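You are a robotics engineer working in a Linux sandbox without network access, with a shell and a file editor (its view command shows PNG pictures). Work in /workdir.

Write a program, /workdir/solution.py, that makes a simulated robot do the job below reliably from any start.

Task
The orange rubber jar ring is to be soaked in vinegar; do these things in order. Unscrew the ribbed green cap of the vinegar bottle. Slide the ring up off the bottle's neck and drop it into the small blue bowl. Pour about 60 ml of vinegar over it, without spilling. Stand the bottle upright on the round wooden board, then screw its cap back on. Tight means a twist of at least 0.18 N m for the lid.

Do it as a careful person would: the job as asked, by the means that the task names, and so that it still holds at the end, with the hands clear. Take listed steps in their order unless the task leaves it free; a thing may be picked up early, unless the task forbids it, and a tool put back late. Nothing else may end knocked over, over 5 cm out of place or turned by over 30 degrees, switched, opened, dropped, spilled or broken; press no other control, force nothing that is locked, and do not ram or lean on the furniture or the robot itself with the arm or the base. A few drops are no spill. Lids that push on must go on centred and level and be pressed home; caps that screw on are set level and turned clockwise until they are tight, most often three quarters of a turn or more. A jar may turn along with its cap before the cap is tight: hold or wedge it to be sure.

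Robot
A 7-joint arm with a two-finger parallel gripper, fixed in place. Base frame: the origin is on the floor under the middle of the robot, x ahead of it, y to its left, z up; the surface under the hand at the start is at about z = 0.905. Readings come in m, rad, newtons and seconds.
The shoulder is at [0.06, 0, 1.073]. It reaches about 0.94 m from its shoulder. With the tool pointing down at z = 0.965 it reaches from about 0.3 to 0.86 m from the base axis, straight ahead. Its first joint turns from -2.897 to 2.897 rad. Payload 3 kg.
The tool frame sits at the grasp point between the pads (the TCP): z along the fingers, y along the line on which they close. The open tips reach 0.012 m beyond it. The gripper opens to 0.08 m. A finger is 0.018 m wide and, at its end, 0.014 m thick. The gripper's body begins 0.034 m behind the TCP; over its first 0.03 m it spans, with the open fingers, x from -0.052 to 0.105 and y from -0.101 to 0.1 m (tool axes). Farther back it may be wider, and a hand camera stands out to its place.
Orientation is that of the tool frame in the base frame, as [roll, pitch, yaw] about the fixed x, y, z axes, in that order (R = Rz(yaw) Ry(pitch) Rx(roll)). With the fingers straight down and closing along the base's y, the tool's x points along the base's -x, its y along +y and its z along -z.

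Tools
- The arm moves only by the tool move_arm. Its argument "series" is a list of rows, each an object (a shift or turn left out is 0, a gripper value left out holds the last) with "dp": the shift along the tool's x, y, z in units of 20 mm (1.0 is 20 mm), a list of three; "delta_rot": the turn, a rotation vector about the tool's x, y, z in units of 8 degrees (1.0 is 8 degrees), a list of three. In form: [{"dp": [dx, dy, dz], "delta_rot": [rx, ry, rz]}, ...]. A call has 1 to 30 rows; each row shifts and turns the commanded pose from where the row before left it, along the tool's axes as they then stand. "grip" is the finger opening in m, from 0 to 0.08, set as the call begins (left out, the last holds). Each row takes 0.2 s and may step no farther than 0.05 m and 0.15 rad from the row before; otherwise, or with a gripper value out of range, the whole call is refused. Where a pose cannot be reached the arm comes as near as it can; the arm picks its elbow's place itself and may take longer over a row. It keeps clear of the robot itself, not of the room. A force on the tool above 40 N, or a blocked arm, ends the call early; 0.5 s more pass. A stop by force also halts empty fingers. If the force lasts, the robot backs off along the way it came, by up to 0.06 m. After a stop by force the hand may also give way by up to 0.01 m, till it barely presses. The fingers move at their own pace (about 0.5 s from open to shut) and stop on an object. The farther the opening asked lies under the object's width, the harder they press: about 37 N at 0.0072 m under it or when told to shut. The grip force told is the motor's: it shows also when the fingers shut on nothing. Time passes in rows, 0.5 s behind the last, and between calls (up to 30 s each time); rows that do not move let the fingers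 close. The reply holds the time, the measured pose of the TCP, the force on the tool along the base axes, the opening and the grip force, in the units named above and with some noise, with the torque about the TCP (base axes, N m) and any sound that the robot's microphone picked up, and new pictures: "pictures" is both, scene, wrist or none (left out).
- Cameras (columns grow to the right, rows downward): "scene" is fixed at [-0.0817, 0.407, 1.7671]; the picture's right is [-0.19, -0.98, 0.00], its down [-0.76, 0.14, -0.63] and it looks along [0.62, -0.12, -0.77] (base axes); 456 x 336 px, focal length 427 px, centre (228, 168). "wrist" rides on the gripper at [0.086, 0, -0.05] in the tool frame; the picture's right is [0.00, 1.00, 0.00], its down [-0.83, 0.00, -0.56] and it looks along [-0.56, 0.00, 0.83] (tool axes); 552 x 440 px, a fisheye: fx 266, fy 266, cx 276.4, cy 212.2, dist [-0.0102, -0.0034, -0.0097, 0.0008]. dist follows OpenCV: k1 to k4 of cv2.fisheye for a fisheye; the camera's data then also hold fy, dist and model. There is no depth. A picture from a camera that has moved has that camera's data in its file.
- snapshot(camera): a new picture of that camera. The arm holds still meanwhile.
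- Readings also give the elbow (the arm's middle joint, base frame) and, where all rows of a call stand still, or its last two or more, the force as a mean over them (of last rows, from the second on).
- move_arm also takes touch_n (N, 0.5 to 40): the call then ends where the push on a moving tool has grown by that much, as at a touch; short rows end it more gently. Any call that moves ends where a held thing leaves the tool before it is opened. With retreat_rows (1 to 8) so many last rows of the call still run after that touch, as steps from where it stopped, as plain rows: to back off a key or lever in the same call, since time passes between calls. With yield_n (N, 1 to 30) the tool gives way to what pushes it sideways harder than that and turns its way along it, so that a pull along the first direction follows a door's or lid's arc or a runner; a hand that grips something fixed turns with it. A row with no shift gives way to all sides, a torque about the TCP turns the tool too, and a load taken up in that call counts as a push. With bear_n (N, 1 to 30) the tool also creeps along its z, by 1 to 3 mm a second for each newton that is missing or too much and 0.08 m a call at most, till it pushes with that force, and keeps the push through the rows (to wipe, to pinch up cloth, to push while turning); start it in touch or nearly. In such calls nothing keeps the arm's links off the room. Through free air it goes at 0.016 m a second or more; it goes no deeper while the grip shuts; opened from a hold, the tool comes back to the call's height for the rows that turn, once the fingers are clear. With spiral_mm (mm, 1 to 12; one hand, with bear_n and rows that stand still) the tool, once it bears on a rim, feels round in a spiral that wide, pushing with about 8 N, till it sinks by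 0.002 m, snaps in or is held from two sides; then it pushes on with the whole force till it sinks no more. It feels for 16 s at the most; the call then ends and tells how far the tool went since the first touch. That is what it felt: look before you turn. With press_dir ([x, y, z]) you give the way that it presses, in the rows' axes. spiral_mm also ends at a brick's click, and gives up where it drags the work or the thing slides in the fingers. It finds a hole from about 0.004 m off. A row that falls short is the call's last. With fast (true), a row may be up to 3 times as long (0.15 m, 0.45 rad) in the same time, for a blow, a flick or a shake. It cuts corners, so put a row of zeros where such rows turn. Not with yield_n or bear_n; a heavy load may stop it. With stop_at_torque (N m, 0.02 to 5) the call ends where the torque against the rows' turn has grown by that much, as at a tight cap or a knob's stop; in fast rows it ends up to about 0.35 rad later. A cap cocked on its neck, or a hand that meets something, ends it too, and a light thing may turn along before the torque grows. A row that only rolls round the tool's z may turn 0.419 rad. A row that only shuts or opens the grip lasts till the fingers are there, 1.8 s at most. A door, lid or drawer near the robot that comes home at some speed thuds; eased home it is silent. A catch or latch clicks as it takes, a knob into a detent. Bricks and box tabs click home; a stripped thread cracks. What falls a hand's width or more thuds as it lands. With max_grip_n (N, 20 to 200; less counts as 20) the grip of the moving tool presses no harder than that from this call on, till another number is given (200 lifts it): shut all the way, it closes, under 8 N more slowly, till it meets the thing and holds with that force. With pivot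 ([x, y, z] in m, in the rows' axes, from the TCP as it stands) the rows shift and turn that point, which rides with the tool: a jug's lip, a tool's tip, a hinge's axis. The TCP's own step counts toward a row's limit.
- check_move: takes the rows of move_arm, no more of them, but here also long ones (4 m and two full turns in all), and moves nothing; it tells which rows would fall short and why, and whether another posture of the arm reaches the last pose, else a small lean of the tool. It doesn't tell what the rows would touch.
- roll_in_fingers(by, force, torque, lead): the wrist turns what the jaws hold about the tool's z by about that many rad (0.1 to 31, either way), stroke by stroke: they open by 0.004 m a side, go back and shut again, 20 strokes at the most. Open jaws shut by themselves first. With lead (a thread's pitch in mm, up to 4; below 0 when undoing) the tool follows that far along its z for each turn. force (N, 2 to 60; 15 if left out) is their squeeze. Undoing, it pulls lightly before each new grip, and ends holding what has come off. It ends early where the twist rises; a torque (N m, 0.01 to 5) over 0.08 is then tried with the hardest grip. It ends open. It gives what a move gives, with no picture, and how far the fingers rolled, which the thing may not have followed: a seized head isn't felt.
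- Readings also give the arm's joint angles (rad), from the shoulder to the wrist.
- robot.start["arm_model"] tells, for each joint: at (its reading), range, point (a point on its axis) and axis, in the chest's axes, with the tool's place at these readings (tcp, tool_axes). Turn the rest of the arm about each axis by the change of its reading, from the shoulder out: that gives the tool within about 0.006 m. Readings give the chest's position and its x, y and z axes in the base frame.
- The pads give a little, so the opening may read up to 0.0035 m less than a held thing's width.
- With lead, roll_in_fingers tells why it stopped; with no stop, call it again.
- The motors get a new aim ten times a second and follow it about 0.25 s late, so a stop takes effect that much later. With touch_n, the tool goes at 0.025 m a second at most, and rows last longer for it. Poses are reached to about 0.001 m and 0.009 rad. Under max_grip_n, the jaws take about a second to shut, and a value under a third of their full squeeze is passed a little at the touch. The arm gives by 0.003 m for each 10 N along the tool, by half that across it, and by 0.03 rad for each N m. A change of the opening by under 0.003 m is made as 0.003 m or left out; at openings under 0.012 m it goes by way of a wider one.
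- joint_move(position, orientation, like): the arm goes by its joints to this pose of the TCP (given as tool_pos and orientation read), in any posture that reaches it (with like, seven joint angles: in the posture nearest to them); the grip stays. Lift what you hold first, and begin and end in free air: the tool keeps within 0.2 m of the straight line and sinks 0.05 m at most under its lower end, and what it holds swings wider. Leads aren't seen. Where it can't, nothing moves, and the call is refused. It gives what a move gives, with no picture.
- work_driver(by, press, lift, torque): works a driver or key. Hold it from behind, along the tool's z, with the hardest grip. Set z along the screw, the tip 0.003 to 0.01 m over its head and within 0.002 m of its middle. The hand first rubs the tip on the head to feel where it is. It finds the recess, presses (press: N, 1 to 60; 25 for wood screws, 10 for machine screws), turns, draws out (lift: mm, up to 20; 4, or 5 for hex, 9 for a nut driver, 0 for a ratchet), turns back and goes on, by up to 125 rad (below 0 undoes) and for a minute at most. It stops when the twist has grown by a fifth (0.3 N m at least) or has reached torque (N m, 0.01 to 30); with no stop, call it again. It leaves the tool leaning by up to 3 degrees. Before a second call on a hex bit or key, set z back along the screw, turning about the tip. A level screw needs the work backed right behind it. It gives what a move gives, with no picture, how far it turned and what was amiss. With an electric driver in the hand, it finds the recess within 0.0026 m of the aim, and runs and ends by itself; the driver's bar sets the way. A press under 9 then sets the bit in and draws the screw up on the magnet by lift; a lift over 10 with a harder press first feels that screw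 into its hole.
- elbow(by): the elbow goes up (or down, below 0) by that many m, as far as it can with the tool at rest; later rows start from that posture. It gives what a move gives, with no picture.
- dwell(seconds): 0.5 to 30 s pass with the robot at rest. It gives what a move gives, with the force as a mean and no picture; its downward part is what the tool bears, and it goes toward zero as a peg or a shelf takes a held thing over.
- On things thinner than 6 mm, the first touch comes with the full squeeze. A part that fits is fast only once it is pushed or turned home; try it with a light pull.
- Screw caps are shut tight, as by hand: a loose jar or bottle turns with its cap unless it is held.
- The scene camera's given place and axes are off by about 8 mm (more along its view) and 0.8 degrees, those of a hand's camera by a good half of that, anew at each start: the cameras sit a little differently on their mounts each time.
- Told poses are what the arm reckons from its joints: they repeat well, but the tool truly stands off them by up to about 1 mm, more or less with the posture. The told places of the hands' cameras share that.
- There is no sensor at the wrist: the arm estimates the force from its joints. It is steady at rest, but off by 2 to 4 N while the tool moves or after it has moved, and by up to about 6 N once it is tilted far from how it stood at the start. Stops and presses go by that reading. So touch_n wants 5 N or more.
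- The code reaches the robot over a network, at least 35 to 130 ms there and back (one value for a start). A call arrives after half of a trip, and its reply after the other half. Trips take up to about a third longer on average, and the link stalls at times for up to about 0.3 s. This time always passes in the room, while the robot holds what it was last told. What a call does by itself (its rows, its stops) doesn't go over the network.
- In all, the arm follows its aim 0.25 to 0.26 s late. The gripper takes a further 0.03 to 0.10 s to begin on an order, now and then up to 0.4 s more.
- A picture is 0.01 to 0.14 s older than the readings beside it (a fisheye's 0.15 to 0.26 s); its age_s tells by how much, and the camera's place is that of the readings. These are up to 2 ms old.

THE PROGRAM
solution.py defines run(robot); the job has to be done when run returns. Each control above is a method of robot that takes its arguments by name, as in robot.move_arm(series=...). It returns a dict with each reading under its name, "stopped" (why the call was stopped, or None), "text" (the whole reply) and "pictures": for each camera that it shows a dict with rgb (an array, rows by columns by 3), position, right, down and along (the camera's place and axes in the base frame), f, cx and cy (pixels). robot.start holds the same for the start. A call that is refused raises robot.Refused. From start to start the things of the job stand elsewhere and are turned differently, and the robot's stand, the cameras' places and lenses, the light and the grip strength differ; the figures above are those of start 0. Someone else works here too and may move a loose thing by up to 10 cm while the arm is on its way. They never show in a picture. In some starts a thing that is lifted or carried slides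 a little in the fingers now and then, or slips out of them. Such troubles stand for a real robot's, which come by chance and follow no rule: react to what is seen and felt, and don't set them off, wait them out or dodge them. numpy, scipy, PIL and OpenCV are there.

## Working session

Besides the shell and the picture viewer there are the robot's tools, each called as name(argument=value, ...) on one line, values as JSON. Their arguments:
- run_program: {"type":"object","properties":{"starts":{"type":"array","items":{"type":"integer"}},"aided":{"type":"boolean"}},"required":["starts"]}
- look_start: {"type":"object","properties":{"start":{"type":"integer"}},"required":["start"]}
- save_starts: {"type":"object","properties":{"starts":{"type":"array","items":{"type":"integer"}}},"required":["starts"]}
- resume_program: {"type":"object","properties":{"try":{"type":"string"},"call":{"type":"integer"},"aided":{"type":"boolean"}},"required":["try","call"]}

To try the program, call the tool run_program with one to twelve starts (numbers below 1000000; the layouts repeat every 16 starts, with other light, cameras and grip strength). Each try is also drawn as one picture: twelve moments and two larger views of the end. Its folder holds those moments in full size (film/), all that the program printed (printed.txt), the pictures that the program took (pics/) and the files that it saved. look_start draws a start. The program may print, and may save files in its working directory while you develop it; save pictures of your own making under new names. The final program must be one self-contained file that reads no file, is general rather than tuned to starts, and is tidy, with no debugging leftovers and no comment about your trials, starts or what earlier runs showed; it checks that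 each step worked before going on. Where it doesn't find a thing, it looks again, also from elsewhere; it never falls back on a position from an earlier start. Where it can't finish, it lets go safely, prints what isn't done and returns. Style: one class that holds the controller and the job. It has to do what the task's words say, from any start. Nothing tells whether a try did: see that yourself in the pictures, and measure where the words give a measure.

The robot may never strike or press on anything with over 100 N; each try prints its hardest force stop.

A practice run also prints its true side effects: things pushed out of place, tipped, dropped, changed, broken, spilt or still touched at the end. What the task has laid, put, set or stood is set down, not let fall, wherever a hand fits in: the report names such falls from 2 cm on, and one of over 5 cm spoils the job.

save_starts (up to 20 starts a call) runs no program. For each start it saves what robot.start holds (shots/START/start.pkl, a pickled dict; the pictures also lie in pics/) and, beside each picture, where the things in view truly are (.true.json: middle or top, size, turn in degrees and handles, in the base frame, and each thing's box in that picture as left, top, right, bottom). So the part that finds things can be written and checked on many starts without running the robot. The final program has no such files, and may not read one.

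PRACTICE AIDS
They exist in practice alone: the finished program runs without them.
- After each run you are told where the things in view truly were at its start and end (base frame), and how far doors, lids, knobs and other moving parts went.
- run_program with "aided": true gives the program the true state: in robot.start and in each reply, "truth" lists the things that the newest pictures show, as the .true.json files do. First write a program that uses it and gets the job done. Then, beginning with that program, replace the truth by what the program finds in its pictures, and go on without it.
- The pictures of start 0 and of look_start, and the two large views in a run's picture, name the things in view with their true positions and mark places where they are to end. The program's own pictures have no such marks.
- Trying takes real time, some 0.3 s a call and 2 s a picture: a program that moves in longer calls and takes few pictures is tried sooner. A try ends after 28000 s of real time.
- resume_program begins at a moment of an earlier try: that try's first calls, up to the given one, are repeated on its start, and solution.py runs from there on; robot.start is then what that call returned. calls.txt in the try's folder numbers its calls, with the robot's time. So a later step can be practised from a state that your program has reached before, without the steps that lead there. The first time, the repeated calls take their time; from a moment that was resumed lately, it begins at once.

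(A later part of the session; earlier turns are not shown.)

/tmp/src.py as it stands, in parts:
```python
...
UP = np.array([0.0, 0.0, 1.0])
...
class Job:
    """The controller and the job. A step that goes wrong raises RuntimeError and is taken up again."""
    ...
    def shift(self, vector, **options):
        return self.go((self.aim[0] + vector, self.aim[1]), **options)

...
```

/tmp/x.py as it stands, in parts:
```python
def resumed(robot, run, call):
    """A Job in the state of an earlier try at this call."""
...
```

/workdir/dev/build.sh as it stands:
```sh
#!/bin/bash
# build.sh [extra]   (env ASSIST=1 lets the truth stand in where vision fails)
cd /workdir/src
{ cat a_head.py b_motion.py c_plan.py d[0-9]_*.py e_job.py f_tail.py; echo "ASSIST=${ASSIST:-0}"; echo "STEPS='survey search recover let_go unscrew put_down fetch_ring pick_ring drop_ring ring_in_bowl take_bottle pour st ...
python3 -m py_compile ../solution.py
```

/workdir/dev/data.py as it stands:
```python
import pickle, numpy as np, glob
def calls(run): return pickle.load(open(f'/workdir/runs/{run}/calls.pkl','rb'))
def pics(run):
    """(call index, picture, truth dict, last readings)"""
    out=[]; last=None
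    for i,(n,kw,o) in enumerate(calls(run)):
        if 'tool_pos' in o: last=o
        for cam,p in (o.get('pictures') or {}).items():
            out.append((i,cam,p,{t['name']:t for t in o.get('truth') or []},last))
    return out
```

```bash
cd /workdir; cat src/d1_camera.py src/d2_things.py src/d3_find.py src/f_tail.py
```

```text
    # ------------------------------------------------------------------ cameras

    def look(self):
        """A new picture of the wrist camera, taken once the arm has settled."""
        self.follow([self.aim] * 2, pictures='wrist')
        return self.tagged(self.reply['pictures']['wrist'])

    def tagged(self, picture):
        """A wrist picture together with the hand's state, which tells what the hand hides in it."""
        return dict(picture, hand=(self.p, self.r, self.width))

    def eye(self, picture, mount=None):
        """Where a picture's camera stands, and its axes as rows."""
        place, axes = np.array(picture['position']), np.array([picture['right'], picture['down'], picture['along']])
        if 'hand' not in picture:
            return place, axes
        mount = self.mount if mount is None else mount
        return place + mount[:3] @ axes, turn(mount[3:6]) @ axes

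    def pixels(self, picture, points):
        """Where points show in a picture, and whether they are in view and not behind the hand."""
        place, axes = self.eye(picture)
        x, y, z = np.moveaxis((points - place) @ axes.T, -1, 0)
        if picture.get('model') == 'fisheye':
            off = np.hypot(x, y) + 1e-12
            angle = np.arctan2(off, z)
            scale = angle * np.polyval([*picture['dist'][::-1], 1], angle ** 2) / off
            seen = angle < 1.02
        else:
            scale, seen = 1 / np.maximum(z, 1e-3), z > 0
        u, v = picture['cx'] + picture['f'] * scale * x, picture['cy'] + picture.get('fy', picture['f']) * scale * y
        rows, columns = picture['rgb'].shape[:2]
        seen &= (u > 1) & (u < columns - 2) & (v > 1) & (v < rows - 2)
        if 'hand' in picture:
            p, r, width = picture['hand']
            origin, ray = (place - p) @ r, (points - place) @ r
            share = -origin[0] / np.minimum(ray[..., 0], -1e-6)
            side, ahead = np.abs(origin[1] + share * ray[..., 1]) - width / 2, origin[2] + share * ray[..., 2]
            seen &= ~((share < 1.1) & ((ahead < -0.022) | ((ahead < 0.022) & (side > -0.006) & (side < 0.036))))
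        return u.astype(np.float32), v.astype(np.float32), seen

    def sample(self, picture, points, image=None):
        """The colours (or the values of an image made from the picture) at a grid of points, and which are seen."""
        u, v, seen = self.pixels(picture, points)
        image = picture['rgb'].astype(np.float32) if image is None else image
        return cv2.remap(image, u, v, cv2.INTER_LINEAR, borderMode=cv2.BORDER_REPLICATE), seen

    def grain(self, picture, grid):
        """The fine pattern of what lies on a level grid, and where it is seen steeply enough."""
        grey, seen = self.sample(picture, grid, np.log(picture['rgb'].mean(2, dtype=np.float32) + 10))
        ray = grid - self.eye(picture)[0]
        seen &= np.hypot(ray[..., 0], ray[..., 1]) < -1.3 * ray[..., 2]
        fine = blur(grey, 1.0) - blur(grey, 4.0)
        return fine / np.sqrt(blur(fine ** 2, 8.0) + 0.006 ** 2), seen

    def matches(self, pictures, middle, reach):
        """Patches of the table that two of the pictures share: their indices, the two places and the sharpness."""
        cell, half = 0.0016, 14
        grid = level_grid(at(middle, self.table), 0.36, cell)
        slack = int(reach / cell) + 1
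        grains = [self.grain(picture, grid) for picture in pictures]
        inner = [cv2.erode(seen.astype(np.uint8), np.ones((2 * half + 3,) * 2), borderValue=0) for _, seen in grains]
        stations = range(half + slack, len(grid) - half - slack, 22)
        found = []
        for a, b in itertools.combinations(range(len(pictures)), 2):
            for i, j in itertools.product(stations, stations):
                if not (inner[a][i, j] and inner[b][i, j]):
                    continue
                patch = grains[a][0][i - half:i + half + 1, j - half:j + half + 1]
                wide = half + slack
                fit = cv2.matchTemplate(grains[b][0][i - wide:i + wide + 1, j - wide:j + wide + 1], patch,
                                        cv2.TM_CCOEFF_NORMED)
                row, column = np.unravel_index(fit.argmax(), fit.shape)
                if fit[row, column] < 0.7 or not (0 < row < 2 * slack and 0 < column < 2 * slack):
                    continue
                n = fit[row - 1:row + 2, column - 1:column + 2].astype(float)
                skew = (n[0, 2] + n[2, 0] - n[0, 0] - n[2, 2]) / 4
                bend = np.array([[2 * n[1, 1] - n[0, 1] - n[2, 1], skew], [skew, 2 * n[1, 1] - n[1, 0] - n[1, 2]]])
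                bend += 1e-3 * np.eye(2)
                if np.linalg.eigvalsh(bend)[0] > 1e-3:
                    rest = np.linalg.solve(bend, [n[2, 1] - n[0, 1], n[1, 2] - n[1, 0]]) / 2
                    shift = (np.array([row, column]) - slack + np.clip(rest, -1, 1)) * cell
                    found.append((a, b, grid[i, j], grid[i, j] + [*shift, 0], np.linalg.cholesky(bend / 0.2)))
        return found

    def calibrate(self, pictures, middle):
        """Finds how the wrist camera sits, and the table's height, by making the table's grain agree between views.

        Gives the places where it agrees, which are bare table, or None if they are too few.
        """
        usual, spread = np.append(np.zeros(6), TABLE_GUESS), np.array([0.008] * 3 + [0.01] * 4)
        for reach, scales in ((0.035, (0.006, 0.003, 0.0015)), (0.008, (0.001, 0.0006, 0.0006))):
            found = self.matches(pictures, middle, reach)
            if len(found) < 60:
                return None
            a, b, first, second, sharpness = (np.array(column) for column in zip(*found))
            places, axes = (np.array(column) for column in zip(*map(self.eye, pictures)))
            sight = np.einsum('nij,nj->ni', axes[a], first - places[a])

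            def misfit(x):
                """How far each patch, carried from its first view to its second, lands from where it was found."""
                new_places, new_axes = (np.array(column) for column in zip(*(self.eye(each, x) for each in pictures)))
                spot = level_hit(new_places[a], np.einsum('nij,ni->nj', new_axes[a], sight), x[6])
                ray = np.einsum('nij,nj->ni', (axes.transpose(0, 2, 1) @ new_axes)[b], spot - new_places[b])
                return np.einsum('nij,ni->nj', sharpness, (level_hit(places[b], ray, self.table) - second)[:, :2])

            x = np.append(self.mount, self.table)
            for scale in scales:
                weight = 0.3 / np.hypot(scale, np.linalg.norm(misfit(x), axis=1, keepdims=True) ** 2 / scale)
                x = least_squares(lambda x: np.append(weight * misfit(x), (x - usual) / spread), x, x_scale=spread,
                                  max_nfev=3).x
            agree = np.linalg.norm(misfit(x), axis=1) < 0.001
            self.mount, self.table = x[:6], x[6]
        return first[agree] if agree.sum() >= 50 else None

    def tall_things(self, pictures):
        """Places where something rises high over the table, by stereo along a row of side-looking pictures."""
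        greys = [np.log(picture['rgb'].mean(2, dtype=np.float32) + 10) for picture in pictures]
        nearness = np.arange(0.2, 5.0, 0.09)
        found = []
        for k in range(len(pictures) - 1):
            place = (self.eye(pictures[k])[0] + self.eye(pictures[k + 1])[0]) / 2
            along = self.eye(pictures[k])[1][2] + self.eye(pictures[k + 1])[1][2]
            rise, heading = np.meshgrid(np.arange(-0.6, 0.27, 0.005), np.arange(-0.6, 0.6, 0.005), indexing='ij')
            heading += np.arctan2(along[1], along[0])
            rays = np.dstack([np.cos(heading), np.sin(heading), rise])
            fits = []
            for near in nearness:
                (a, seen_a), (b, seen_b) = (self.sample(pictures[i], place + rays / near, greys[i]) for i in (k, k + 1))
                a, b = np.gradient(a, axis=1), np.gradient(b, axis=1)
                fits.append(2 * blur(a * b * (seen_a & seen_b), 2.5) / (blur(a * a + b * b, 2.5) + 0.03 ** 2))
            fits = np.array(fits)
            best = fits.argmax(0)
            rival = np.where(np.abs(np.arange(len(nearness))[:, None, None] - best) > 3, fits, 0).max(0)
            found.append((place + rays / nearness[best][..., None])[(fits.max(0) > 0.7) & (fits.max(0) > rival + 0.25)])
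        points = np.concatenate(found)
        points = points[(points[:, 2] > self.table + 0.12) & (np.linalg.norm(points - self.shoulder, axis=1) < 1.2)]
        cells, counts = np.unique(np.rint(points / 0.03), axis=0, return_counts=True)
        cells = cells[counts >= 12] * 0.03
        for place, radius in ((self.place['bottle'], 0.09), (pictures[0]['hand'][0], 0.25)):
            cells = cells[np.linalg.norm(cells[:, :2] - place[:2], axis=1) > radius]
        cells = cells[(np.linalg.norm(cells[:, None] - cells, axis=2) < 0.075).sum(1) >= 4]
        return cKDTree(cells) if len(cells) else None

    # ------------------------------------------------------------------ finding things

    def tints(self, picture):
        """How much greener than red, and how much bluer than the rest, each pixel is than the wood of the room."""
        if 'tints' not in picture:
            red, green, blue = np.moveaxis(picture['rgb'].astype(np.float32) + 12, -1, 0)
            tints = np.log(np.dstack([green / red, 2 * blue / (red + green), red + green + blue]))
            key = 'hand' in picture
            if key not in self.wood:
                woody = (red > 70) & (red < 255) & (tints[..., BLUE] < np.percentile(tints[red > 70, BLUE], 70))
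                self.wood[key] = np.median(tints[woody], axis=0)
            picture['tints'] = tints - self.wood[key]
        return picture['tints']

    def evidence(self, part, picture, middle, reach, cell):
        """Level maps round middle: how well a part fits at each place, and what share of it would be seen there."""
        radius = max(CIRCLES[part][2]) if part in CIRCLES else CAP_R
        margin = round((radius + 0.018) / cell)
        grid = level_grid(middle, (round(reach / cell) + margin) * cell, cell)
        tints, seen = self.sample(picture, grid, self.tints(picture))
        ray = grid - self.eye(picture)[0]
        seen &= np.hypot(ray[..., 0], ray[..., 1]) < -2.5 * ray[..., 2]
        offsets = level_grid(np.zeros(3), margin * cell, cell)
        distance = np.linalg.norm(offsets, axis=2) + 1e-9

        def mean(image, low, high, factor=1.0):
            zone = ramp(distance, low - cell, low) * ramp(distance, high + cell, high)
            total = cv2.filter2D(np.float32(image * seen), -1, np.float32(zone * factor / zone.sum()))
            return total[margin:-margin, margin:-margin]

        if part == 'cap':
            green = cap_like(tints)
            return mean(green, 0, 0.013) - mean(green, 0.026, 0.032), mean(1.0, 0, 0.013)
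        if part == 'band':
            maps = band_like(np.where(seen, tints[..., GREEN], np.nan), -ray, cell)
            return [each[margin:-margin, margin:-margin] for each in maps]
        channel, faint, edges = CIRCLES[part]
        slope = np.gradient(blur(tints[..., channel], 0.7), cell)
        size = np.sqrt(slope[0] ** 2 + slope[1] ** 2 + faint ** 2)
        fit = sum(sense * mean(slope[k] / size, r, r, offsets[..., k] / distance) for r, sense in edges.items()
                  for k in (0, 1)) / len(edges)
        if part == 'board':
            # Wood on wood: its edge may run either way in the light.
            slope, outward = (slope[0] + 1j * slope[1]) / size, (offsets[..., 0] + 1j * offsets[..., 1]) / distance
            fit = 0.3 * fit + 0.7 * sum(mean(take(slope ** 2), radius, radius, take(outward ** 2))
                                        for take in (np.real, np.imag))
        return fit, mean(1.0, radius, radius)

    def outline(self, picture, place, radius, heights, reach):
        """Where near a place the outline of an upright green cylinder between these heights fits best."""
        facing = OUTWARD @ (self.eye(picture)[0] - place) > radius
        cell, slack = reach / 14, 0.001
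        offsets = np.arange(-1.5 * reach - slack - 8 * cell, 1.5 * reach + slack + 8 * cell, cell)
        points = place + UP * np.where(facing, *heights)[:, None, None] + OUTWARD[:, None] * (radius + offsets)[:, None]
        colours, seen = self.sample(picture, points)
        edges = green_edge(colours, self.sample(picture, points, self.tints(picture))[0], cell) * seen
        shifts = level_grid(np.zeros(3), reach, cell).reshape(-1, 3)
        growths = np.linspace(-slack, slack, 2 * int(slack / cell) + 1)
        index = np.rint(((shifts @ OUTWARD.T)[:, None] + growths[:, None] - offsets[0]) / cell).astype(int)
        score = edges[np.arange(len(OUTWARD)), index].mean(2)
        weight = np.maximum(score - 0.9 * score.max(), 1e-12).sum(1)
        return place + weight @ shifts / weight.sum()

    def parts(self, name):
        """The parts by which a thing is known, and their heights over its foot."""
        if name == 'bottle':
            return {part: {'cap': CAP_SEAT + 0.008, 'ring': RING_SEAT, 'band': BAND_SEAT}[part] for part in self.marks}
        return {name: {'bowl': BOWL_H, 'board': BOARD_H, 'cap': 0.008, 'ring': 0.003}[name]}

    def spot(self, name, pictures, middle, reach):
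        """Where near middle a thing fits the pictures best, and how well: 1 is enough."""
        cell = 0.001 if reach < 0.2 else 0.002
        scores = []
        for part, height in self.parts(name).items():
            fit, seen = np.sum([self.evidence(part, picture, middle + UP * height, reach, cell)
                                for picture in pictures], axis=0)
            scores.append(fit / (seen + 0.25 * np.sqrt(len(pictures))) / ENOUGH[part])
        score, grid = np.mean(scores, axis=0), level_grid(middle, reach, cell)
        score *= np.linalg.norm((grid - self.shoulder)[..., :2], axis=2) > 0.2
        if name == 'board' and 'bowl' in self.place:
            score *= np.linalg.norm(grid - self.place['bowl'], axis=2) > 0.9 * (BOARD_R + BOWL_R)
        best = np.unravel_index(score.argmax(), score.shape)
        weight = np.maximum(score - 0.85 * score[best], 1e-12) * (np.linalg.norm(grid - grid[best], axis=2) < 0.008)
        return np.tensordot(weight, grid, 2) / weight.sum(), score[best]

    def shows(self, part, picture, point):
        """How well a part shows at about this point: 1 is enough."""
        fit, seen = self.evidence(part, picture, point, 0.005, 0.001)
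        return (fit / (seen + 0.25)).max() / ENOUGH[part]

    def mark(self, name, place):
        """Notes where a thing stands, on the table or on the board."""
        on_board = name != 'board' and 'board' in self.place and apart(place, self.place['board']) < BOARD_R
        self.place[name] = at(place, self.table + BOARD_H * on_board)

    def see(self, name, picture):
        """Finds a thing again in a picture, at or near its last place, and tells whether it showed."""
        for reach in (0.015, 0.13):
            place, score = self.spot(name, [picture], self.place[name], reach)
            if score >= 1 and apart(place, self.place[name]) < reach - 0.005:
                self.mark(name, place)
                return True
        return False

    def seems_moved(self, name):
        """Whether the scene camera shows a thing, even if half hidden, away from its place."""
        expected = self.place[name] + self.scene_error
        place, score = self.spot(name, [self.robot.snapshot(camera='scene')['pictures']['scene']], expected, 0.13)
        return score >= 0.65 and apart(place, expected) > 0.02

    def sight(self, name, picture):
        """Where the axis of the cap, or of the bare neck, stands by its outline."""
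        if name == 'cap':
            radius, heights = CAP_R, (0.0, CAP_H)
        elif 'cap' in self.marks:
            radius, heights = CAP_R, (BAND_SEAT - 0.0015, CAP_SEAT + CAP_H - 0.0015)
        else:
            radius, heights = BAND_R, (BAND_SEAT - 0.002, BAND_SEAT + 0.0015)
        place = self.place[name]
        for reach in (0.008, 0.003):
            place = self.outline(picture, place, radius, heights, reach)
        return place

    def fix_axis(self, name, pictures):
        """Fixes that axis from pictures taken alike from several sides. The camera's error turns with the hand, so it
        is solved for too: the unknowns are x, y and the errors along and across the view."""
        rows, values = [[0, 0, 0.12, 0], [0, 0, 0, 0.5]], [0, 0]
        for picture in pictures:
            place = self.sight(name, picture)
            along = (place - self.eye(picture)[0])[:2] / apart(place, self.eye(picture)[0])
            across = np.array([-along[1], along[0]])
            rows += [0.5 * np.append(along, [1, 0]), np.append(across, [0, 1])]
            values += [0.5 * along @ place[:2], across @ place[:2]]
        self.place[name] = at(np.linalg.lstsq(rows, values, rcond=None)[0], self.place[name][2])

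    def lying_axis(self, picture):
        """The heading of the cap's axis if, seen from straight above, it lies on its side; else None."""
        cell = 0.0005
        grid = level_grid(self.place['cap'] + UP * CAP_R, 0.03, cell)
        blob = cap_like(self.sample(picture, grid, self.tints(picture))[0]) > 0.5
        blob = cv2.morphologyEx(np.uint8(blob), cv2.MORPH_OPEN, np.ones((3, 3)))
        points = grid[blob > 0, :2]
        if len(points) < 100:
            raise RuntimeError('the cap does not show clearly')
        spans = np.ptp(points @ OUTWARD[:, :2].T, axis=0)
        self.log('cap spans', spans.min() * 1000, spans.max() * 1000, spans.argmin() * 5)
        return spans.argmin() * 5 * DEG if spans.min() < CAP_R + CAP_H / 2 else None

    def in_sight(self, picture, points, image):
        """The values of an image at points inside the bowl, and which of them show through its mouth."""
        values, seen = self.sample(picture, points, image)
        eye, rim = self.eye(picture)[0], self.place['bowl'] + UP * BOWL_H
        return values, seen & (np.linalg.norm(level_hit(eye, points - eye, rim[2]) - rim, axis=2) < BOWL_R - 0.005)

    def floor_tint(self, picture):
        """How blue the bowl's floor looks where the ring does not lie on it."""
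        tints, seen = self.in_sight(picture, level_grid(self.place['bowl'] + 0.013 * UP, 0.02, 0.001), self.tints(picture))
        seen &= cv2.dilate(np.uint8(tints[..., GREEN] < -0.1), np.ones((5, 5))) == 0
        if seen.sum() < 50:
            raise RuntimeError('the floor of the bowl does not show')
        return np.median(tints[seen, BLUE])

    def amount_by_edge(self, picture):
        """How many ml the edge of the vinegar in the bowl tells, or None where no clear edge shows beyond the ring."""
        amounts = np.arange(26, 141)
        radii, heights = (np.interp(amounts, FILLS[0], row)[:, None, None] for row in FILLS[1:3])
        (inner, seen), (outer, _) = (
            self.in_sight(picture, self.place['bowl'] + UP * heights + OUTWARD * (radii + side), self.tints(picture))
            for side in (-0.0012, 0.0012))
        score = (np.tanh((outer - inner)[..., LIGHT] / 0.25) * seen).sum(1) / (seen.sum(1) + 10)
        return peak(amounts, score, 12) if score.max() > 0.5 and amounts[score.argmax()] > 32 else None

    def amount_in_bottle(self, picture):
        """How many ml the upright bottle in the hand holds, by the dark edge of the vinegar on its far wall.

        The middle of that wall is left out, for there the light comes through under the surface.
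        """
        levels = np.arange(0.06, 0.19, 0.0005)
        heights, angles = np.meshgrid(levels, np.radians([*range(-50, -29, 2), *range(30, 51, 2)]))
        radii = np.interp(heights, LEVELS[0], LEVELS[1])
        wall = np.dstack([heights - GRASP_H, radii * np.sin(angles), GRASP_BACK + radii * np.cos(angles)])
        tints, _ = self.sample(picture, self.p + wall @ self.r.T, self.tints(picture))
        blue = tints[..., LIGHT] + tints[..., BLUE]
        drop = np.tanh(np.maximum(shifted(blue, 3) - shifted(blue, -3), 0) / 0.4)
        dark = np.mean([ramp(shifted(blue, -k), -0.2, -0.6) for k in range(3, 30, 3)], axis=0)
        no_label = ramp(shifted(tints[..., GREEN], -5), 0.3, 0.15)
        score = (drop * dark * no_label).mean(0)
        self.log('level', peak(levels, score, 0.003) * 1000, score.max())
        return np.interp(peak(levels, score, 0.003), LEVELS[0], LEVELS[2]) if score.max() > 0.3 else None

    def overlook(self, middle, views):
        """Pictures from high over a place, for each (tilt, side) of the views that can be reached."""
        hover, bearing = at(middle, self.table + 0.36), self.bearing(middle)
        return [self.look() for tilt, side in views
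                if self.travel([[(hover, attitude(bearing + side * DEG, tilt * DEG, np.pi))]]) is not None]

    def search(self, name):
        """Looks for a thing with both cameras, first round its last place and then farther and from elsewhere."""
        last = self.place.get(name, at(self.shoulder + 0.6 * way(self.bearing(self.p)), self.table))
        nearest = np.clip(apart(last, self.shoulder) - 0.05, 0.45, 0.68)
        for distance, offset, reach in ((nearest, 0.0, 0.15), (0.52, 0.0, 0.45), (0.52, -0.5, 0.45), (0.52, 0.5, 0.45)):
            middle = self.shoulder + distance * way(self.bearing(last) + offset)
            if self.held == 'bottle':
                poses = [(at(middle, self.table + 0.3), attitude(self.bearing(middle) + side * DEG, 90 * DEG))
                         for side in (-90, -45, 0, 45, 90)]
                pictures = [self.look() for pose in poses if self.travel([[pose]]) is not None]
            else:
                pictures = self.overlook(middle, [(0, 90), (0, 0), (0, -90)])
            pictures.append(self.robot.snapshot(camera='scene')['pictures']['scene'])
            place, score = max((self.spot(name, [picture], last, reach) for picture in pictures), key=lambda x: x[1])
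            if score >= 1:
                self.mark(name, place)
                return
        raise RuntimeError(f'the {name} is not to be seen')

    def survey(self):
        """Learns how the wrist camera sits, where the things stand, where the table is bare and what else is tall."""
        scene, names = self.robot.start['pictures']['scene'], ('bottle', 'bowl', 'board')
        middle = level_hit(np.array(scene['position']), np.array(scene['along']), self.table)
        self.place = {}
        for name in names:
            place, score = self.spot(name, [scene], middle, 0.6)
            if score >= 1:
                self.place[name] = place
        guesses = dict(self.place)
        middle = np.mean([*guesses.values()] or [middle], axis=0)
        for offset in (0.0, 0.3, -0.3):
            bearing = self.bearing(middle) + offset
            down = self.overlook(self.shoulder + 0.52 * way(bearing), [(0, 90), (0, 0), (0, -90)])
            slanting = self.overlook(self.shoulder + 0.52 * way(bearing), [(30, side) for side in range(-80, 101, 36)])
            middle = self.shoulder + 0.6 * way(bearing)
            bare = self.calibrate([self.first] + down + slanting, middle)
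            if bare is not None:
                break
        else:
            raise RuntimeError('the table does not show clearly')
        for name in names:
            place, score = self.spot(name, down + slanting, at(middle, self.table), 0.55)
            if score >= 1:
                self.place[name] = place
            else:
                self.search(name)
        errors = [place - self.place[name] for name, place in guesses.items() if apart(place, self.place[name]) < 0.06]
        self.scene_error = at(np.median(errors or [self.scene_error], axis=0), 0.0)
        self.tall = self.tall_things(slanting)
        self.bare = self.wooden(bare, down + slanting)

    def wooden(self, places, pictures):
        """Those of these places on the table that have the tint of wood and lie amid others like them."""
        places = np.array([at(place, self.table) for place in np.unique(places.round(3), axis=0)])
        tints, seen = zip(*(self.sample(picture, places[None], self.tints(picture)) for picture in pictures))
        off = np.abs(np.concatenate(tints)[..., :2]).max(2)
        places = places[np.ma.median(np.ma.array(off, mask=~np.concatenate(seen)), axis=0).filled(1.0) < 0.17]
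        around = np.array([0.07 * way(heading) for heading in np.arange(8) * np.pi / 4])
        return places[cKDTree(places).query(places[:, None] + around)[0].max(1) < 0.04]

    def free_places(self):
        """Places on the bare table, best first: away from the things and well within reach."""
        def merit(place):
            gap = min(apart(place, other) - radius for _, other, radius, _ in self.obstacles())
            return min(gap, 0.15) - 0.5 * max(0.0, abs(apart(place, self.shoulder) - 0.57) - 0.08) - 0.05 * apart(
                place, self.p)
        return sorted(self.bare, key=merit, reverse=True)[:30]

def run(robot):
    Job(robot).work()
```

```bash
cd /workdir; cat src/z_dev.py; cat dev/t_bump.py; cat dev/dump.py; cat dev/ed.py; cat dev/show.sh; ls runs | tail -20
```

```text
import pickle, time as _time, traceback
np.set_printoptions(precision=4, suppress=True, linewidth=220)
KEY = {'bottle': 'condiment bottle', 'bowl': 'small bowl', 'board': 'round cheese board', 'cap': 'lid', 'ring': 'rubber jar seal'}


class Spy:
    def __init__(s, robot):
        s.r, s.start, s.truth, s.calls, s.notes = robot, robot.start, {}, [('start', {}, robot.start)], []
        s.take(robot.start)

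    def take(s, o):
        for t in o.get('truth') or []:
            old = s.truth.get(t['name'])
            if old and t['name'] in (KEY['bowl'], KEY['board']) and apart(old['centre'], t['centre']) > 0.004:
                print('   [%d] !!MOVED %s %s -> %s' % (len(s.calls) - 1, t['name'], old['centre'], t['centre']))
            s.truth[t['name']] = t

    def __getattr__(s, name):
        if name == 'Refused':
            return s.r.Refused
        def call(**kw):
            o = getattr(s.r, name)(**kw)
            s.calls.append((name, kw, o)); s.take(o)
            extra = [l for l in o['text'].split('\n') if not l.startswith(('clock', 'tool_pos', 'orientation', 'ft_force', 'torque', 'grip_width', 'grasp_force', 'joint', 'elbow', 'chest', 'stops so far', 'mean force', 'truth', 'picture'))]
            extra = [l[:260] for l in extra if l.strip() and '.png' not in l and l != 'taken']
            extra = [l for l in extra if 'as much as was asked' not in l]
            if extra: print('   [%d] %s %s' % (len(s.calls) - 1, name, ' | '.join(extra)))
            return o
        return call


def _log(self, tag, *more):
    o = self.reply
    T = self.robot.truth
    seen = {t['name'] for t in self.robot.calls[-1][2].get('truth') or []}
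    tr = ' '.join('%s%s y%d t%d' % (n[:3], T[n]['centre'], T[n]['yaw'], T[n]['tilt']) for n in ('condiment bottle', 'lid', 'rubber jar seal') if n in seen)
    more = [round(float(m), 3) if isinstance(m, (float, np.floating)) else m for m in more]
    print('[%d] %.1fs %s' % (len(self.robot.calls) - 1, o['clock'], tag), *more, '| p', self.p, 'F', o['ft_force'], 'w', o['grip_width'], o['grasp_force'], tr, flush=True)


Job.log = _log


def _err(self, name, place):
    t = self.robot.truth.get(KEY[name])
    return ((np.array(place[:2]) - t['centre'][:2]) * 1000).round(1) if t else None


def _wrap(name):
    inner = getattr(Job, name)
    def outer(self, *a, **k):
        self.log('>> ' + name, self.q.round(2), *[x for x in a if isinstance(x, str)])
        try:
            return inner(self, *a, **k)
        except Exception as e:
            if not getattr(e, 'told', 0): self.log('!!RAISED', name, repr(e)); e.told = 1
            raise
    setattr(Job, name, outer)


for _n in STEPS:
    if hasattr(Job, _n): _wrap(_n)

_spot, _sight, _fix, _look, _lean = Job.spot, Job.sight, Job.fix_axis, Job.look, Job.choose_lean
def spot(self, name, pictures, middle, reach):
    place, score = _spot(self, name, pictures, middle, reach)
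    print('   [%d] spot %s %s n%d reach %.3f score %.2f err %s' % (len(self.robot.calls) - 1, name, 'w' if 'hand' in pictures[0] else 'SCENE', len(pictures), reach, score, _err(self, name, place)), place)
    return place, score
def sight(self, name, picture):
    out = _sight(self, name, picture); print('   sight', name, _err(self, 'cap' if 'cap' in self.marks else name, out)); return out
def fix_axis(self, name, pictures):
    _fix(self, name, pictures); print('   aimed', name, _err(self, 'cap' if 'cap' in self.marks else name, self.place[name]))
def look(self):
    import sys
    out = _look(self)
    state = {k: (v.copy() if isinstance(v, (dict, set)) else v) for k, v in vars(self).items() if k in 'mount table scene_error place wood marks held lean swung fallen ring_at full dry_tint tip bare tall'.split()}
    self.robot.notes.append(dict(state, call=len(self.robot.calls) - 1, by=[sys._getframe(k).f_code.co_name for k in (1, 2, 3)]))
    return out
def choose_lean(self, sense):
    out = _lean(self, sense); print('   lean', np.degrees(out)); return out
Job.spot, Job.sight, Job.fix_axis, Job.look, Job.choose_lean = spot, sight, fix_axis, look, choose_lean
_run = run


def run(robot):
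    spy = Spy(robot)
    try:
        _run(spy)
    except Exception:
        traceback.print_exc()
    finally:
        pickle.dump(spy.calls, open('calls.pkl', 'wb')); pickle.dump(spy.notes, open('notes.pkl', 'wb'))
        print('cpu %.0f' % _time.process_time() + '\n' * 1900)
"""Calls in which a thing that is not held moved."""
from data import *
import sys,os
for pre in sys.argv[1:]:
  for d in sorted(glob.glob(f'/workdir/runs/{pre}*')):
    run=os.path.basename(d); C=calls(run); last={}; steps={}
    import re
    for l in open(d+'/printed.txt'):
        m=re.match(r'\[(\d+)\] [\d.]+s >> (\w+)',l)
        if m: steps[int(m[1])]=m[2]
    for i,(n,kw,o) in enumerate(C):
        for t in o.get('truth') or []:
            c=np.array(t['centre']); nm=t['name']
            if nm in last and nm!='rubber jar seal':
                c0,i0,t0=last[nm]; held=any(C[k][2].get('grasp_force',0)>10 and C[k][2]['grip_width']>0.02 for k in range(i0,i+1))
                if not held and (np.linalg.norm(c-c0)>0.003 or abs(t['tilt']-t0)>2) and not (nm=='lid' and c[2]>1.1):
                    print(run,i0,i,steps[max(k for k in steps if k<i)],n,nm,c0,'->',c,'tilt',t['tilt'],'F',o.get('ft_force'))
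            last[nm]=(c,i,t['tilt'])
import sys; sys.path.insert(0,'dev')
from data import *
def dump(run,a,b):
    C=calls(run)
    for i in range(a,b+1):
        n,kw,o=C[i]
        k={x:y for x,y in kw.items() if x!='series'}
        rows=kw.get('series') or []
        print(i,n,k,len(rows),np.round(np.sum([r['dp'] for r in rows],0)*20,1) if rows else '', o.get('clock'),o.get('tool_pos'),o.get('ft_force'),o.get('grip_width'),o.get('grasp_force'),o.get('stopped'), [(t['name'][:3],t['centre'],t['tilt']) for t in o.get('truth') or [] if t['name'] in('rubber jar seal','lid','condiment bottle')])
if __name__=='__main__':
    dump(sys.argv[1],int(sys.argv[2]),int(sys.argv[3]))
def sub(path, old, new, count=1):
    s=open(path).read()
    assert s.count(old)>=1, (path, old)
    assert count!=1 or s.count(old)==1, (path, old, s.count(old))
    open(path,'w').write(s.replace(old,new))
def cut(path, start, end, new):
    s=open(path).read(); a=s.index(start); b=s.index(end,a) if end else len(s)
    open(path,'w').write(s[:a]+new+s[b:])
A,B,C,D1,D2,D3,E,Z=['/workdir/src/'+f for f in 'a_head.py b_motion.py c_plan.py d1_camera.py d2_things.py d3_find.py e_job.py z_dev.py'.split()]
#!/bin/bash
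# show.sh run-dir [grep pattern] [width]
sed -E -e 's/([0-9]\.[0-9]{3})[0-9]{3,}/\1/g' -e 's/ +/ /g' /workdir/runs/$1/printed.txt | grep -E "${2:-.}" | cut -c1-${3:-260}
031_start58
032_start51
033_start100
033_start101
033_start102
033_start104
033_start105
033_start106
033_start107
033_start108
036_start106
037_start102
037_start105
037_start107
037_start108
037_start109
037_start110
037_start111
037_start112
038_start107
```

```bash
cd /workdir/dev; sed -i "s/if nm in last and nm!='rubber jar seal':/if nm in last and nm in ('condiment bottle','small bowl','round cheese board','lid'):/; s/last\[nm\]=(c,i,t\['tilt'\])/last[nm]=(c,i,t.get('tilt',0))/" t_bump.py; PYTHONPATH=. python3 t_bump.py 033 037 2>&1 | cut -c1-220 | head -40
```

```text
033_start100 112 113 fetch_ring move_arm condiment bottle [0.537 0.457 1.022] -> [0.531 0.439 1.021] tilt 0 F [0.6, 1.9, -2.4]
033_start104 93 94 fetch_ring move_arm condiment bottle [0.577 0.385 1.022] -> [0.577 0.382 1.021] tilt 0 F [-1.9, -2.4, -3.9]
037_start102 129 130 fetch_ring move_arm condiment bottle [0.49  0.615 1.021] -> [0.475 0.612 1.021] tilt 0 F [-1.3, 1.1, 0.5]
037_start108 94 95 fetch_ring move_arm condiment bottle [0.291 0.408 1.022] -> [0.295 0.423 1.021] tilt 0 F [-4.8, -1.8, -1.6]
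037_start112 105 106 fetch_ring move_arm condiment bottle [0.482 0.577 1.022] -> [0.458 0.564 1.022] tilt 0 F [-2.2, -2.6, 1.4]
```

```bash
cd /workdir; for x in "033_start100 108 115" "037_start102 125 132" "037_start108 90 97" "037_start112 101 108" "033_start104 90 96"; do echo == $x; python3 dev/dump.py $x | sed -E 's/ +/ /g' | cut -c1-290; done
```

```text
== 033_start100 108 115
108 move_arm {'touch_n': 8} 14 [ -0. -67.9 16.9] 149.8 [0.5483, 0.4071, 1.0893] [-0.1, 1.1, -0.5] 0.0257 0.1 None [('con', [0.537, 0.457, 1.021], 0), ('rub', [0.537, 0.457, 1.078], 0), ('lid', [0.472, 0.275, 0.914], 0)]
109 move_arm {} 1 [0. 0. 0.] 150.6 [0.5482, 0.4072, 1.0894] [-0.2, 1.5, -0.5] 0.0257 0.1 None [('con', [0.537, 0.457, 1.021], 0), ('rub', [0.537, 0.457, 1.078], 0), ('lid', [0.472, 0.275, 0.914], 0)]
110 move_arm {} 1 [-0.1 1.1 0.1] 151.3 [0.5483, 0.407, 1.0905] [0.1, 1.0, -1.5] 0.0257 0.1 None [('con', [0.537, 0.457, 1.021], 0), ('rub', [0.537, 0.457, 1.078], 0), ('lid', [0.472, 0.275, 0.914], 0)]
111 move_arm {} 4 [-0. -0. 20.] 152.7 [0.5438, 0.4263, 1.085] [0.3, 0.6, -0.3] 0.0257 0.3 None [('con', [0.537, 0.457, 1.021], 0), ('rub', [0.537, 0.457, 1.078], 0), ('lid', [0.472, 0.275, 0.914], 0)]
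112 move_arm {'grip': 0.0} 1 [0. 0. 0.] 153.6 [0.5437, 0.4263, 1.0851] [-0.3, 1.6, -0.7] 0.0023 35.8 None [('con', [0.537, 0.457, 1.022], 0), ('rub', [0.537, 0.458, 1.078], 12), ('lid', [0.472, 0.275, 0.914], 0)]
113 move_arm {} 9 [ 0. 97. -24.2] 155.9 [0.5433, 0.4261, 1.1857] [0.6, 1.9, -2.4] 0.0023 36.0 None [('con', [0.531, 0.439, 1.021], 0), ('rub', [0.536, 0.458, 1.177], 14), ('lid', [0.472, 0.275, 0.914], 0)]
114 joint_move {'position': [0.3940617959659578, 0.4533295997955894, 1.2564019683756147], 'orientation': [2.0804773621282435, 0.03727160128309494, -2.4905820470969653], 'like': [0.669418930367125, -0.07416794371766026, -0.04054622671370487, 1.9061201247539241, 1.072775435012005, 1.44493048
115 joint_move {'position': [0.297673397216956, 0.4837667961489332, 1.1284722961787483], 'orientation': [2.356194490192345, -1.5700924586837752e-16, -2.0943951023931957], 'like': [0.9021838912332414, 0.0006233627943743296, -0.036156435614360265, 2.0074368917527488, 0.7860438006385747, 1.38
== 037_start102 125 132
125 move_arm {'touch_n': 8} 17 [-0. 82.5 20.6] 180.2 [0.4406, 0.6052, 1.0873] [-0.5, -0.4, 1.9] 0.0262 0.1 None [('con', [0.491, 0.615, 1.021], 0), ('rub', [0.491, 0.615, 1.078], 0), ('lid', [0.289, 0.595, 0.914], 0)]
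126 move_arm {} 1 [0. 0. 0.] 181.0 [0.4405, 0.6053, 1.0877] [-0.4, -0.5, 1.8] 0.0262 0.0 None [('con', [0.491, 0.615, 1.021], 0), ('rub', [0.491, 0.615, 1.078], 0), ('lid', [0.289, 0.595, 0.914], 0)]
127 move_arm {} 1 [-0.1 -1.3 -0.2] 181.8 [0.4405, 0.6054, 1.089] [-0.9, -0.4, 2.0] 0.0262 0.1 None [('con', [0.491, 0.615, 1.021], 0), ('rub', [0.491, 0.615, 1.078], 0), ('lid', [0.289, 0.595, 0.914], 0)]
128 move_arm {} 4 [ 0. 0. 20.] 183.5 [0.459, 0.6088, 1.084] [-2.3, 0.7, 0.2] 0.0262 0.1 None [('con', [0.491, 0.615, 1.021], 0), ('rub', [0.491, 0.615, 1.078], 0), ('lid', [0.289, 0.595, 0.914], 0)]
129 move_arm {'grip': 0.0} 1 [0. 0. 0.] 184.5 [0.459, 0.6088, 1.0842] [-2.8, 0.6, 0.3] 0.0024 37.0 None [('con', [0.49, 0.615, 1.021], 0), ('rub', [0.492, 0.615, 1.078], 10), ('lid', [0.289, 0.595, 0.914], 0)]
130 move_arm {} 9 [ 0. -97. -24.2] 186.9 [0.4594, 0.6091, 1.1849] [-1.3, 1.1, 0.5] 0.0024 37.3 None [('con', [0.475, 0.612, 1.021], 0), ('rub', [0.492, 0.615, 1.177], 14), ('lid', [0.289, 0.595, 0.914], 0)]
131 joint_move {'position': [0.45289259801202575, 0.4884881070794638, 1.2561526700301662], 'orientation': [-2.0623850951235583, 0.034879020916361435, -1.7487131184636355], 'like': [0.7509671768397017, 0.00575508107777485, 0.37868570641557436, 1.8409817170001987, -1.1442277727824552, 1.1982
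132 joint_move {'position': [0.45117297156189606, 0.4185866531466839, 1.1270561763592741], 'orientation': [-2.356194490192345, -1.570092458683775e-16, -2.0943951023931953], 'like': [0.8378948487703172, 0.034051857662530875, 0.20583858041740677, 1.9866088787471807, -0.8454165912212581, 1.25
== 037_start108 90 97
90 move_arm {'touch_n': 8} 17 [ -0. -82.5 20.6] 141.5 [0.2459, 0.4322, 1.088] [-3.3, -1.7, 1.5] 0.0258 0.0 None [('con', [0.291, 0.408, 1.021], 0), ('rub', [0.291, 0.408, 1.078], 0), ('lid', [0.158, 0.541, 0.914], 0)]
91 move_arm {} 1 [0. 0. 0.] 142.3 [0.2458, 0.4323, 1.0882] [-3.3, -1.7, 1.6] 0.0258 0.1 None [('con', [0.291, 0.408, 1.021], 0), ('rub', [0.291, 0.408, 1.078], 0), ('lid', [0.158, 0.541, 0.914], 0)]
92 move_arm {} 1 [-0.1 1.1 0.5] 143.2 [0.2467, 0.4315, 1.0894] [-3.7, -1.6, 0.5] 0.0258 0.1 None [('con', [0.291, 0.408, 1.021], 0), ('rub', [0.291, 0.408, 1.078], 0), ('lid', [0.158, 0.541, 0.914], 0)]
93 move_arm {} 4 [-0. -0. 20.] 144.6 [0.2623, 0.4224, 1.0848] [-4.2, -0.7, 0.9] 0.0255 0.0 None [('con', [0.291, 0.408, 1.022], 0), ('rub', [0.292, 0.407, 1.078], 0), ('lid', [0.158, 0.541, 0.914], 0)]
94 move_arm {'grip': 0.0} 1 [0. 0. 0.] 145.6 [0.2632, 0.422, 1.0841] [-3.0, -1.4, 1.2] 0.0026 33.1 None [('con', [0.291, 0.408, 1.022], 1), ('rub', [0.293, 0.407, 1.078], 9), ('lid', [0.158, 0.541, 0.914], 0)]
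95 move_arm {} 9 [ 0. 97. -24.2] 148.1 [0.2635, 0.4221, 1.1841] [-4.8, -1.8, -1.6] 0.0023 33.2 None [('con', [0.295, 0.423, 1.021], 0), ('rub', [0.293, 0.407, 1.176], 13), ('lid', [0.158, 0.541, 0.914], 0)]
96 joint_move {'position': [0.30522003960389166, 0.5181262919357528, 1.247927941910092], 'orientation': [2.12124658644358, 0.09591462302681264, 1.2829574289181807], 'like': [1.5471855629183848, 0.0753468359073765, -0.10893501531117135, 1.7180870248854387, -0.9818183990906918, 1.63172936888
97 joint_move {'position': [0.4011827960119637, 0.6531683031780358, 1.12718459797826], 'orientation': [2.356194490192345, -1.570092458683775e-16, 1.5707963267948966], 'like': [1.2302646366933419, 0.438028017277025, 0.008676636493684792, 1.4708637741195938, -0.8510927635600823, 1.1023156760
== 037_start112 101 108
101 move_arm {'touch_n': 8} 17 [ -0. -82.5 20.6] 146.3 [0.5031, 0.5307, 1.0905] [0.2, -3.5, 1.8] 0.0258 0.1 None [('con', [0.482, 0.578, 1.021], 0), ('rub', [0.482, 0.578, 1.078], 0), ('lid', [0.551, 0.404, 0.914], 0)]
102 move_arm {} 1 [0. 0. 0.] 147.0 [0.503, 0.5308, 1.0907] [0.2, -3.4, 2.0] 0.0258 0.1 None [('con', [0.482, 0.578, 1.021], 0), ('rub', [0.482, 0.578, 1.078], 0), ('lid', [0.551, 0.404, 0.914], 0)]
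103 move_arm {} 1 [0.2 0.6 0.5] 147.8 [0.5024, 0.5318, 1.0905] [0.3, -3.2, 2.1] 0.0258 0.1 None [('con', [0.482, 0.578, 1.021], 0), ('rub', [0.482, 0.578, 1.078], 0), ('lid', [0.551, 0.404, 0.914], 0)]
104 move_arm {} 4 [ 0. -0. 20.] 149.2 [0.495, 0.5491, 1.0856] [-0.4, -4.3, 3.1] 0.0256 0.1 None [('con', [0.482, 0.578, 1.022], 0), ('rub', [0.482, 0.579, 1.078], 0), ('lid', [0.551, 0.404, 0.914], 0)]
105 move_arm {'grip': 0.0} 1 [0. 0. 0.] 150.1 [0.4946, 0.5489, 1.0855] [-0.7, -2.2, 2.2] 0.0024 36.0 None [('con', [0.482, 0.577, 1.022], 0), ('rub', [0.481, 0.579, 1.078], 12), ('lid', [0.551, 0.404, 0.914], 0)]
106 move_arm {} 9 [ 0. 97. -24.2] 152.5 [0.4947, 0.5485, 1.1863] [-2.2, -2.6, 1.4] 0.0024 36.1 None [('con', [0.458, 0.564, 1.022], 0), ('rub', [0.481, 0.579, 1.178], 13), ('lid', [0.551, 0.404, 0.914], 0)]
107 joint_move {'position': [0.41147837383008135, 0.5076912503293634, 1.254638169075134], 'orientation': [2.0900963476766576, 0.018428879463878847, -2.534135906975907], 'like': [0.8114160185527783, 0.053688571890935934, -0.11648667982414605, 1.764364800468314, 1.0874922824561868, 1.3668744
108 joint_move {'position': [0.38007522102114794, 0.49835258354351036, 1.1292092659813922], 'orientation': [2.356194490192345, -1.570092458683775e-16, -2.3561944901923453], 'like': [0.9746865439129483, 0.09516076557006087, -0.19956031141855926, 1.9059307187988215, 0.8492678090451257, 1.284
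== 033_start104 90 96
90 move_arm {} 1 [0. 0. 0.] 135.8 [0.5856, 0.3328, 1.0899] [-2.2, -1.4, -2.7] 0.0259 0.0 None [('con', [0.577, 0.382, 1.021], 0), ('rub', [0.577, 0.382, 1.078], 0), ('lid', [0.252, 0.526, 0.914], 0)]
91 move_arm {} 1 [-0. 0.7 0.4] 136.6 [0.5856, 0.3328, 1.0899] [-2.2, -1.3, -2.6] 0.0259 0.0 None [('con', [0.577, 0.382, 1.021], 0), ('rub', [0.577, 0.382, 1.078], 0), ('lid', [0.252, 0.526, 0.914], 0)]
92 move_arm {} 4 [-0. -0. 20.] 138.0 [0.5829, 0.3516, 1.0859] [-0.4, -4.3, -0.9] 0.0255 0.0 None [('con', [0.577, 0.384, 1.022], 1), ('rub', [0.577, 0.385, 1.078], 1), ('lid', [0.252, 0.526, 0.914], 0)]
93 move_arm {'grip': 0.0} 1 [0. 0. 0.] 138.9 [0.5834, 0.3529, 1.0859] [-0.4, -3.6, 0.0] 0.0021 28.9 None [('con', [0.577, 0.385, 1.022], 1), ('rub', [0.577, 0.387, 1.079], 10), ('lid', [0.252, 0.526, 0.914], 0)]
94 move_arm {} 9 [ 0. 97. -24.2] 141.3 [0.583, 0.3525, 1.1856] [-1.9, -2.4, -3.9] 0.0018 28.8 None [('con', [0.577, 0.382, 1.021], 0), ('rub', [0.577, 0.386, 1.176], 14)]
95 joint_move {'position': [0.48714837660858795, 0.3650255713475554, 1.249443741064511], 'orientation': [2.1089636139998493, -0.0389020871292385, -2.946713888914413], 'like': [0.5986954399287745, -0.17205112117378601, -0.14281286322455747, 2.0351082827610383, 1.0695051691162831, 1.21369048
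96 joint_move {'position': [0.44696906841155126, 0.40054955175687823, 1.1284706421074933], 'orientation': [2.356194490192345, -1.5700924586837747e-16, -2.879793265790644], 'like': [0.8358485136007003, -0.12995739520157518, -0.19855908197351826, 2.203690299225845, 0.9002940832450252, 0.9541
```

```bash
cd /workdir; cat dev/resume.py; cat dev/resume.py > /tmp/x.py; cat >> /tmp/x.py <<'E'

def run(robot):
    job = Job(robot)
    for k in range(22):
        job.shift(0.004 * UP, step=0.004)
        job.log('lift', k)
E
dev/build.sh /tmp/x.py
```

```text
def resumed(robot, run, call):
    """A Job in the state of an earlier try at this call."""
    import pickle
    calls = pickle.load(open(f'/workdir/runs/{run}/calls.pkl', 'rb')); notes = pickle.load(open(f'/workdir/runs/{run}/notes.pkl', 'rb'))
    now = robot.start
    robot.start = dict(calls[0][2], **{k: v for k, v in now.items() if k != 'pictures'})
    for _, _, o in calls[:call + 1]: robot.take(o)
    robot.start['pictures'] = calls[0][2]['pictures']
    job = Job(robot)
    n = [n for n in notes if n['call'] <= call][-1]
    for k, v in n.items():
        if k not in ('call', 'by'): setattr(job, k, v)
    return job
```

resume_program(try="037_start112", call=105, aided=true)

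```text
start 112: the program ran to its end; ended at 150 s after 0 calls; force stops 0; side effects: vinegar bottle is still touched; jar seal is still touched; picture: runs/039_start112/film.png
truly, at the start (base frame, m): condiment bottle middle [0.482, 0.576, 1.021], turned -107.0 degrees; rubber jar seal middle [0.482, 0.576, 1.077], turned -107.0 degrees; small bowl middle [0.363, 0.515, 0.938], turned -133.0 degrees; round cheese board middle [0.537, 0.178, 0.912], turned 72.0 degrees
truly, at the end (base frame, m): condiment bottle middle [0.482, 0.577, 1.022], turned -94.0 degrees; rubber jar seal middle [0.481, 0.579, 1.078], turned -96.0 degrees; small bowl middle [0.363, 0.515, 0.938], turned -133.0 degrees; round cheese board middle [0.537, 0.178, 0.912], turned 72.0 degrees; lid middle [0.551, 0.404, 0.914], turned -67.0 degrees; garden magazine middle [0.468, 0.929, 0.912], turned -43.0 degrees; garden magazine middle [0.481, 0.933, 0.907], turned -47.0 degrees
Traceback (most recent call last):
  File "solution.py", line 1523, in run
    _run(spy)
    ~~~~^^^^^
  File "solution.py", line 1430, in run
    job = Job(robot)
  File "solution.py", line 194, in __init__
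    self.first = self.tagged(robot.start['pictures']['wrist'])
                             ~~~~~~~~~~~~~~~~~~~~~~~^^^^^^^^^
KeyError: 'wrist'
cpu 0
```

```bash
cd /workdir; cat dev/resume.py > /tmp/x.py; cat >> /tmp/x.py <<'E'

def run(robot):
    job = resumed(robot, '037_start112', 105)
    for k in range(22):
        job.shift(0.004 * UP, step=0.004)
        job.log('lift', k)
E
dev/build.sh /tmp/x.py
```

```text
(no output)
```

resume_program(try="037_start112", call=105, aided=true)

```text
start 112: the program ran to its end; ended at 167 s after 22 calls; force stops 0; side effects: jar seal is still touched; picture: runs/040_start112/film.png
truly, at the start (base frame, m): condiment bottle middle [0.482, 0.576, 1.021], turned -107.0 degrees; rubber jar seal middle [0.482, 0.576, 1.077], turned -107.0 degrees; small bowl middle [0.363, 0.515, 0.938], turned -133.0 degrees; round cheese board middle [0.537, 0.178, 0.912], turned 72.0 degrees
truly, at the end (base frame, m): condiment bottle middle [0.484, 0.573, 1.021], turned -94.0 degrees; rubber jar seal middle [0.481, 0.579, 1.166], turned -96.0 degrees; small bowl middle [0.363, 0.515, 0.938], turned -133.0 degrees; round cheese board middle [0.537, 0.178, 0.912], turned 72.0 degrees; lid middle [0.551, 0.404, 0.914], turned -67.0 degrees
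, 0.914] y-67 t0 rub[0.481, 0.579, 1.153] y-96 t14
[20] 165.6s lift 19 | p [0.4941 0.5488 1.166 ] F [-1.3, -4.0, 0.9] w 0.0024 35.8 con[0.484, 0.573, 1.021] y-94 t0 lid[0.551, 0.404, 0.914] y-67 t0 rub[0.481, 0.579, 1.157] y-96 t14
[21] 166.3s lift 20 | p [0.494  0.5487 1.1705] F [-1.1, -4.5, 0.4] w 0.0024 36.0 con[0.484, 0.573, 1.021] y-94 t0 lid[0.551, 0.404, 0.914] y-67 t0 rub[0.481, 0.579, 1.162] y-96 t14
[22] 167.1s lift 21 | p [0.4946 0.5483 1.1748] F [-1.5, -4.2, 1.1] w 0.0024 36.1 con[0.484, 0.573, 1.021] y-94 t0 lid[0.551, 0.404, 0.914] y-67 t0 rub[0.481, 0.579, 1.166] y-96 t14
cpu 0
```

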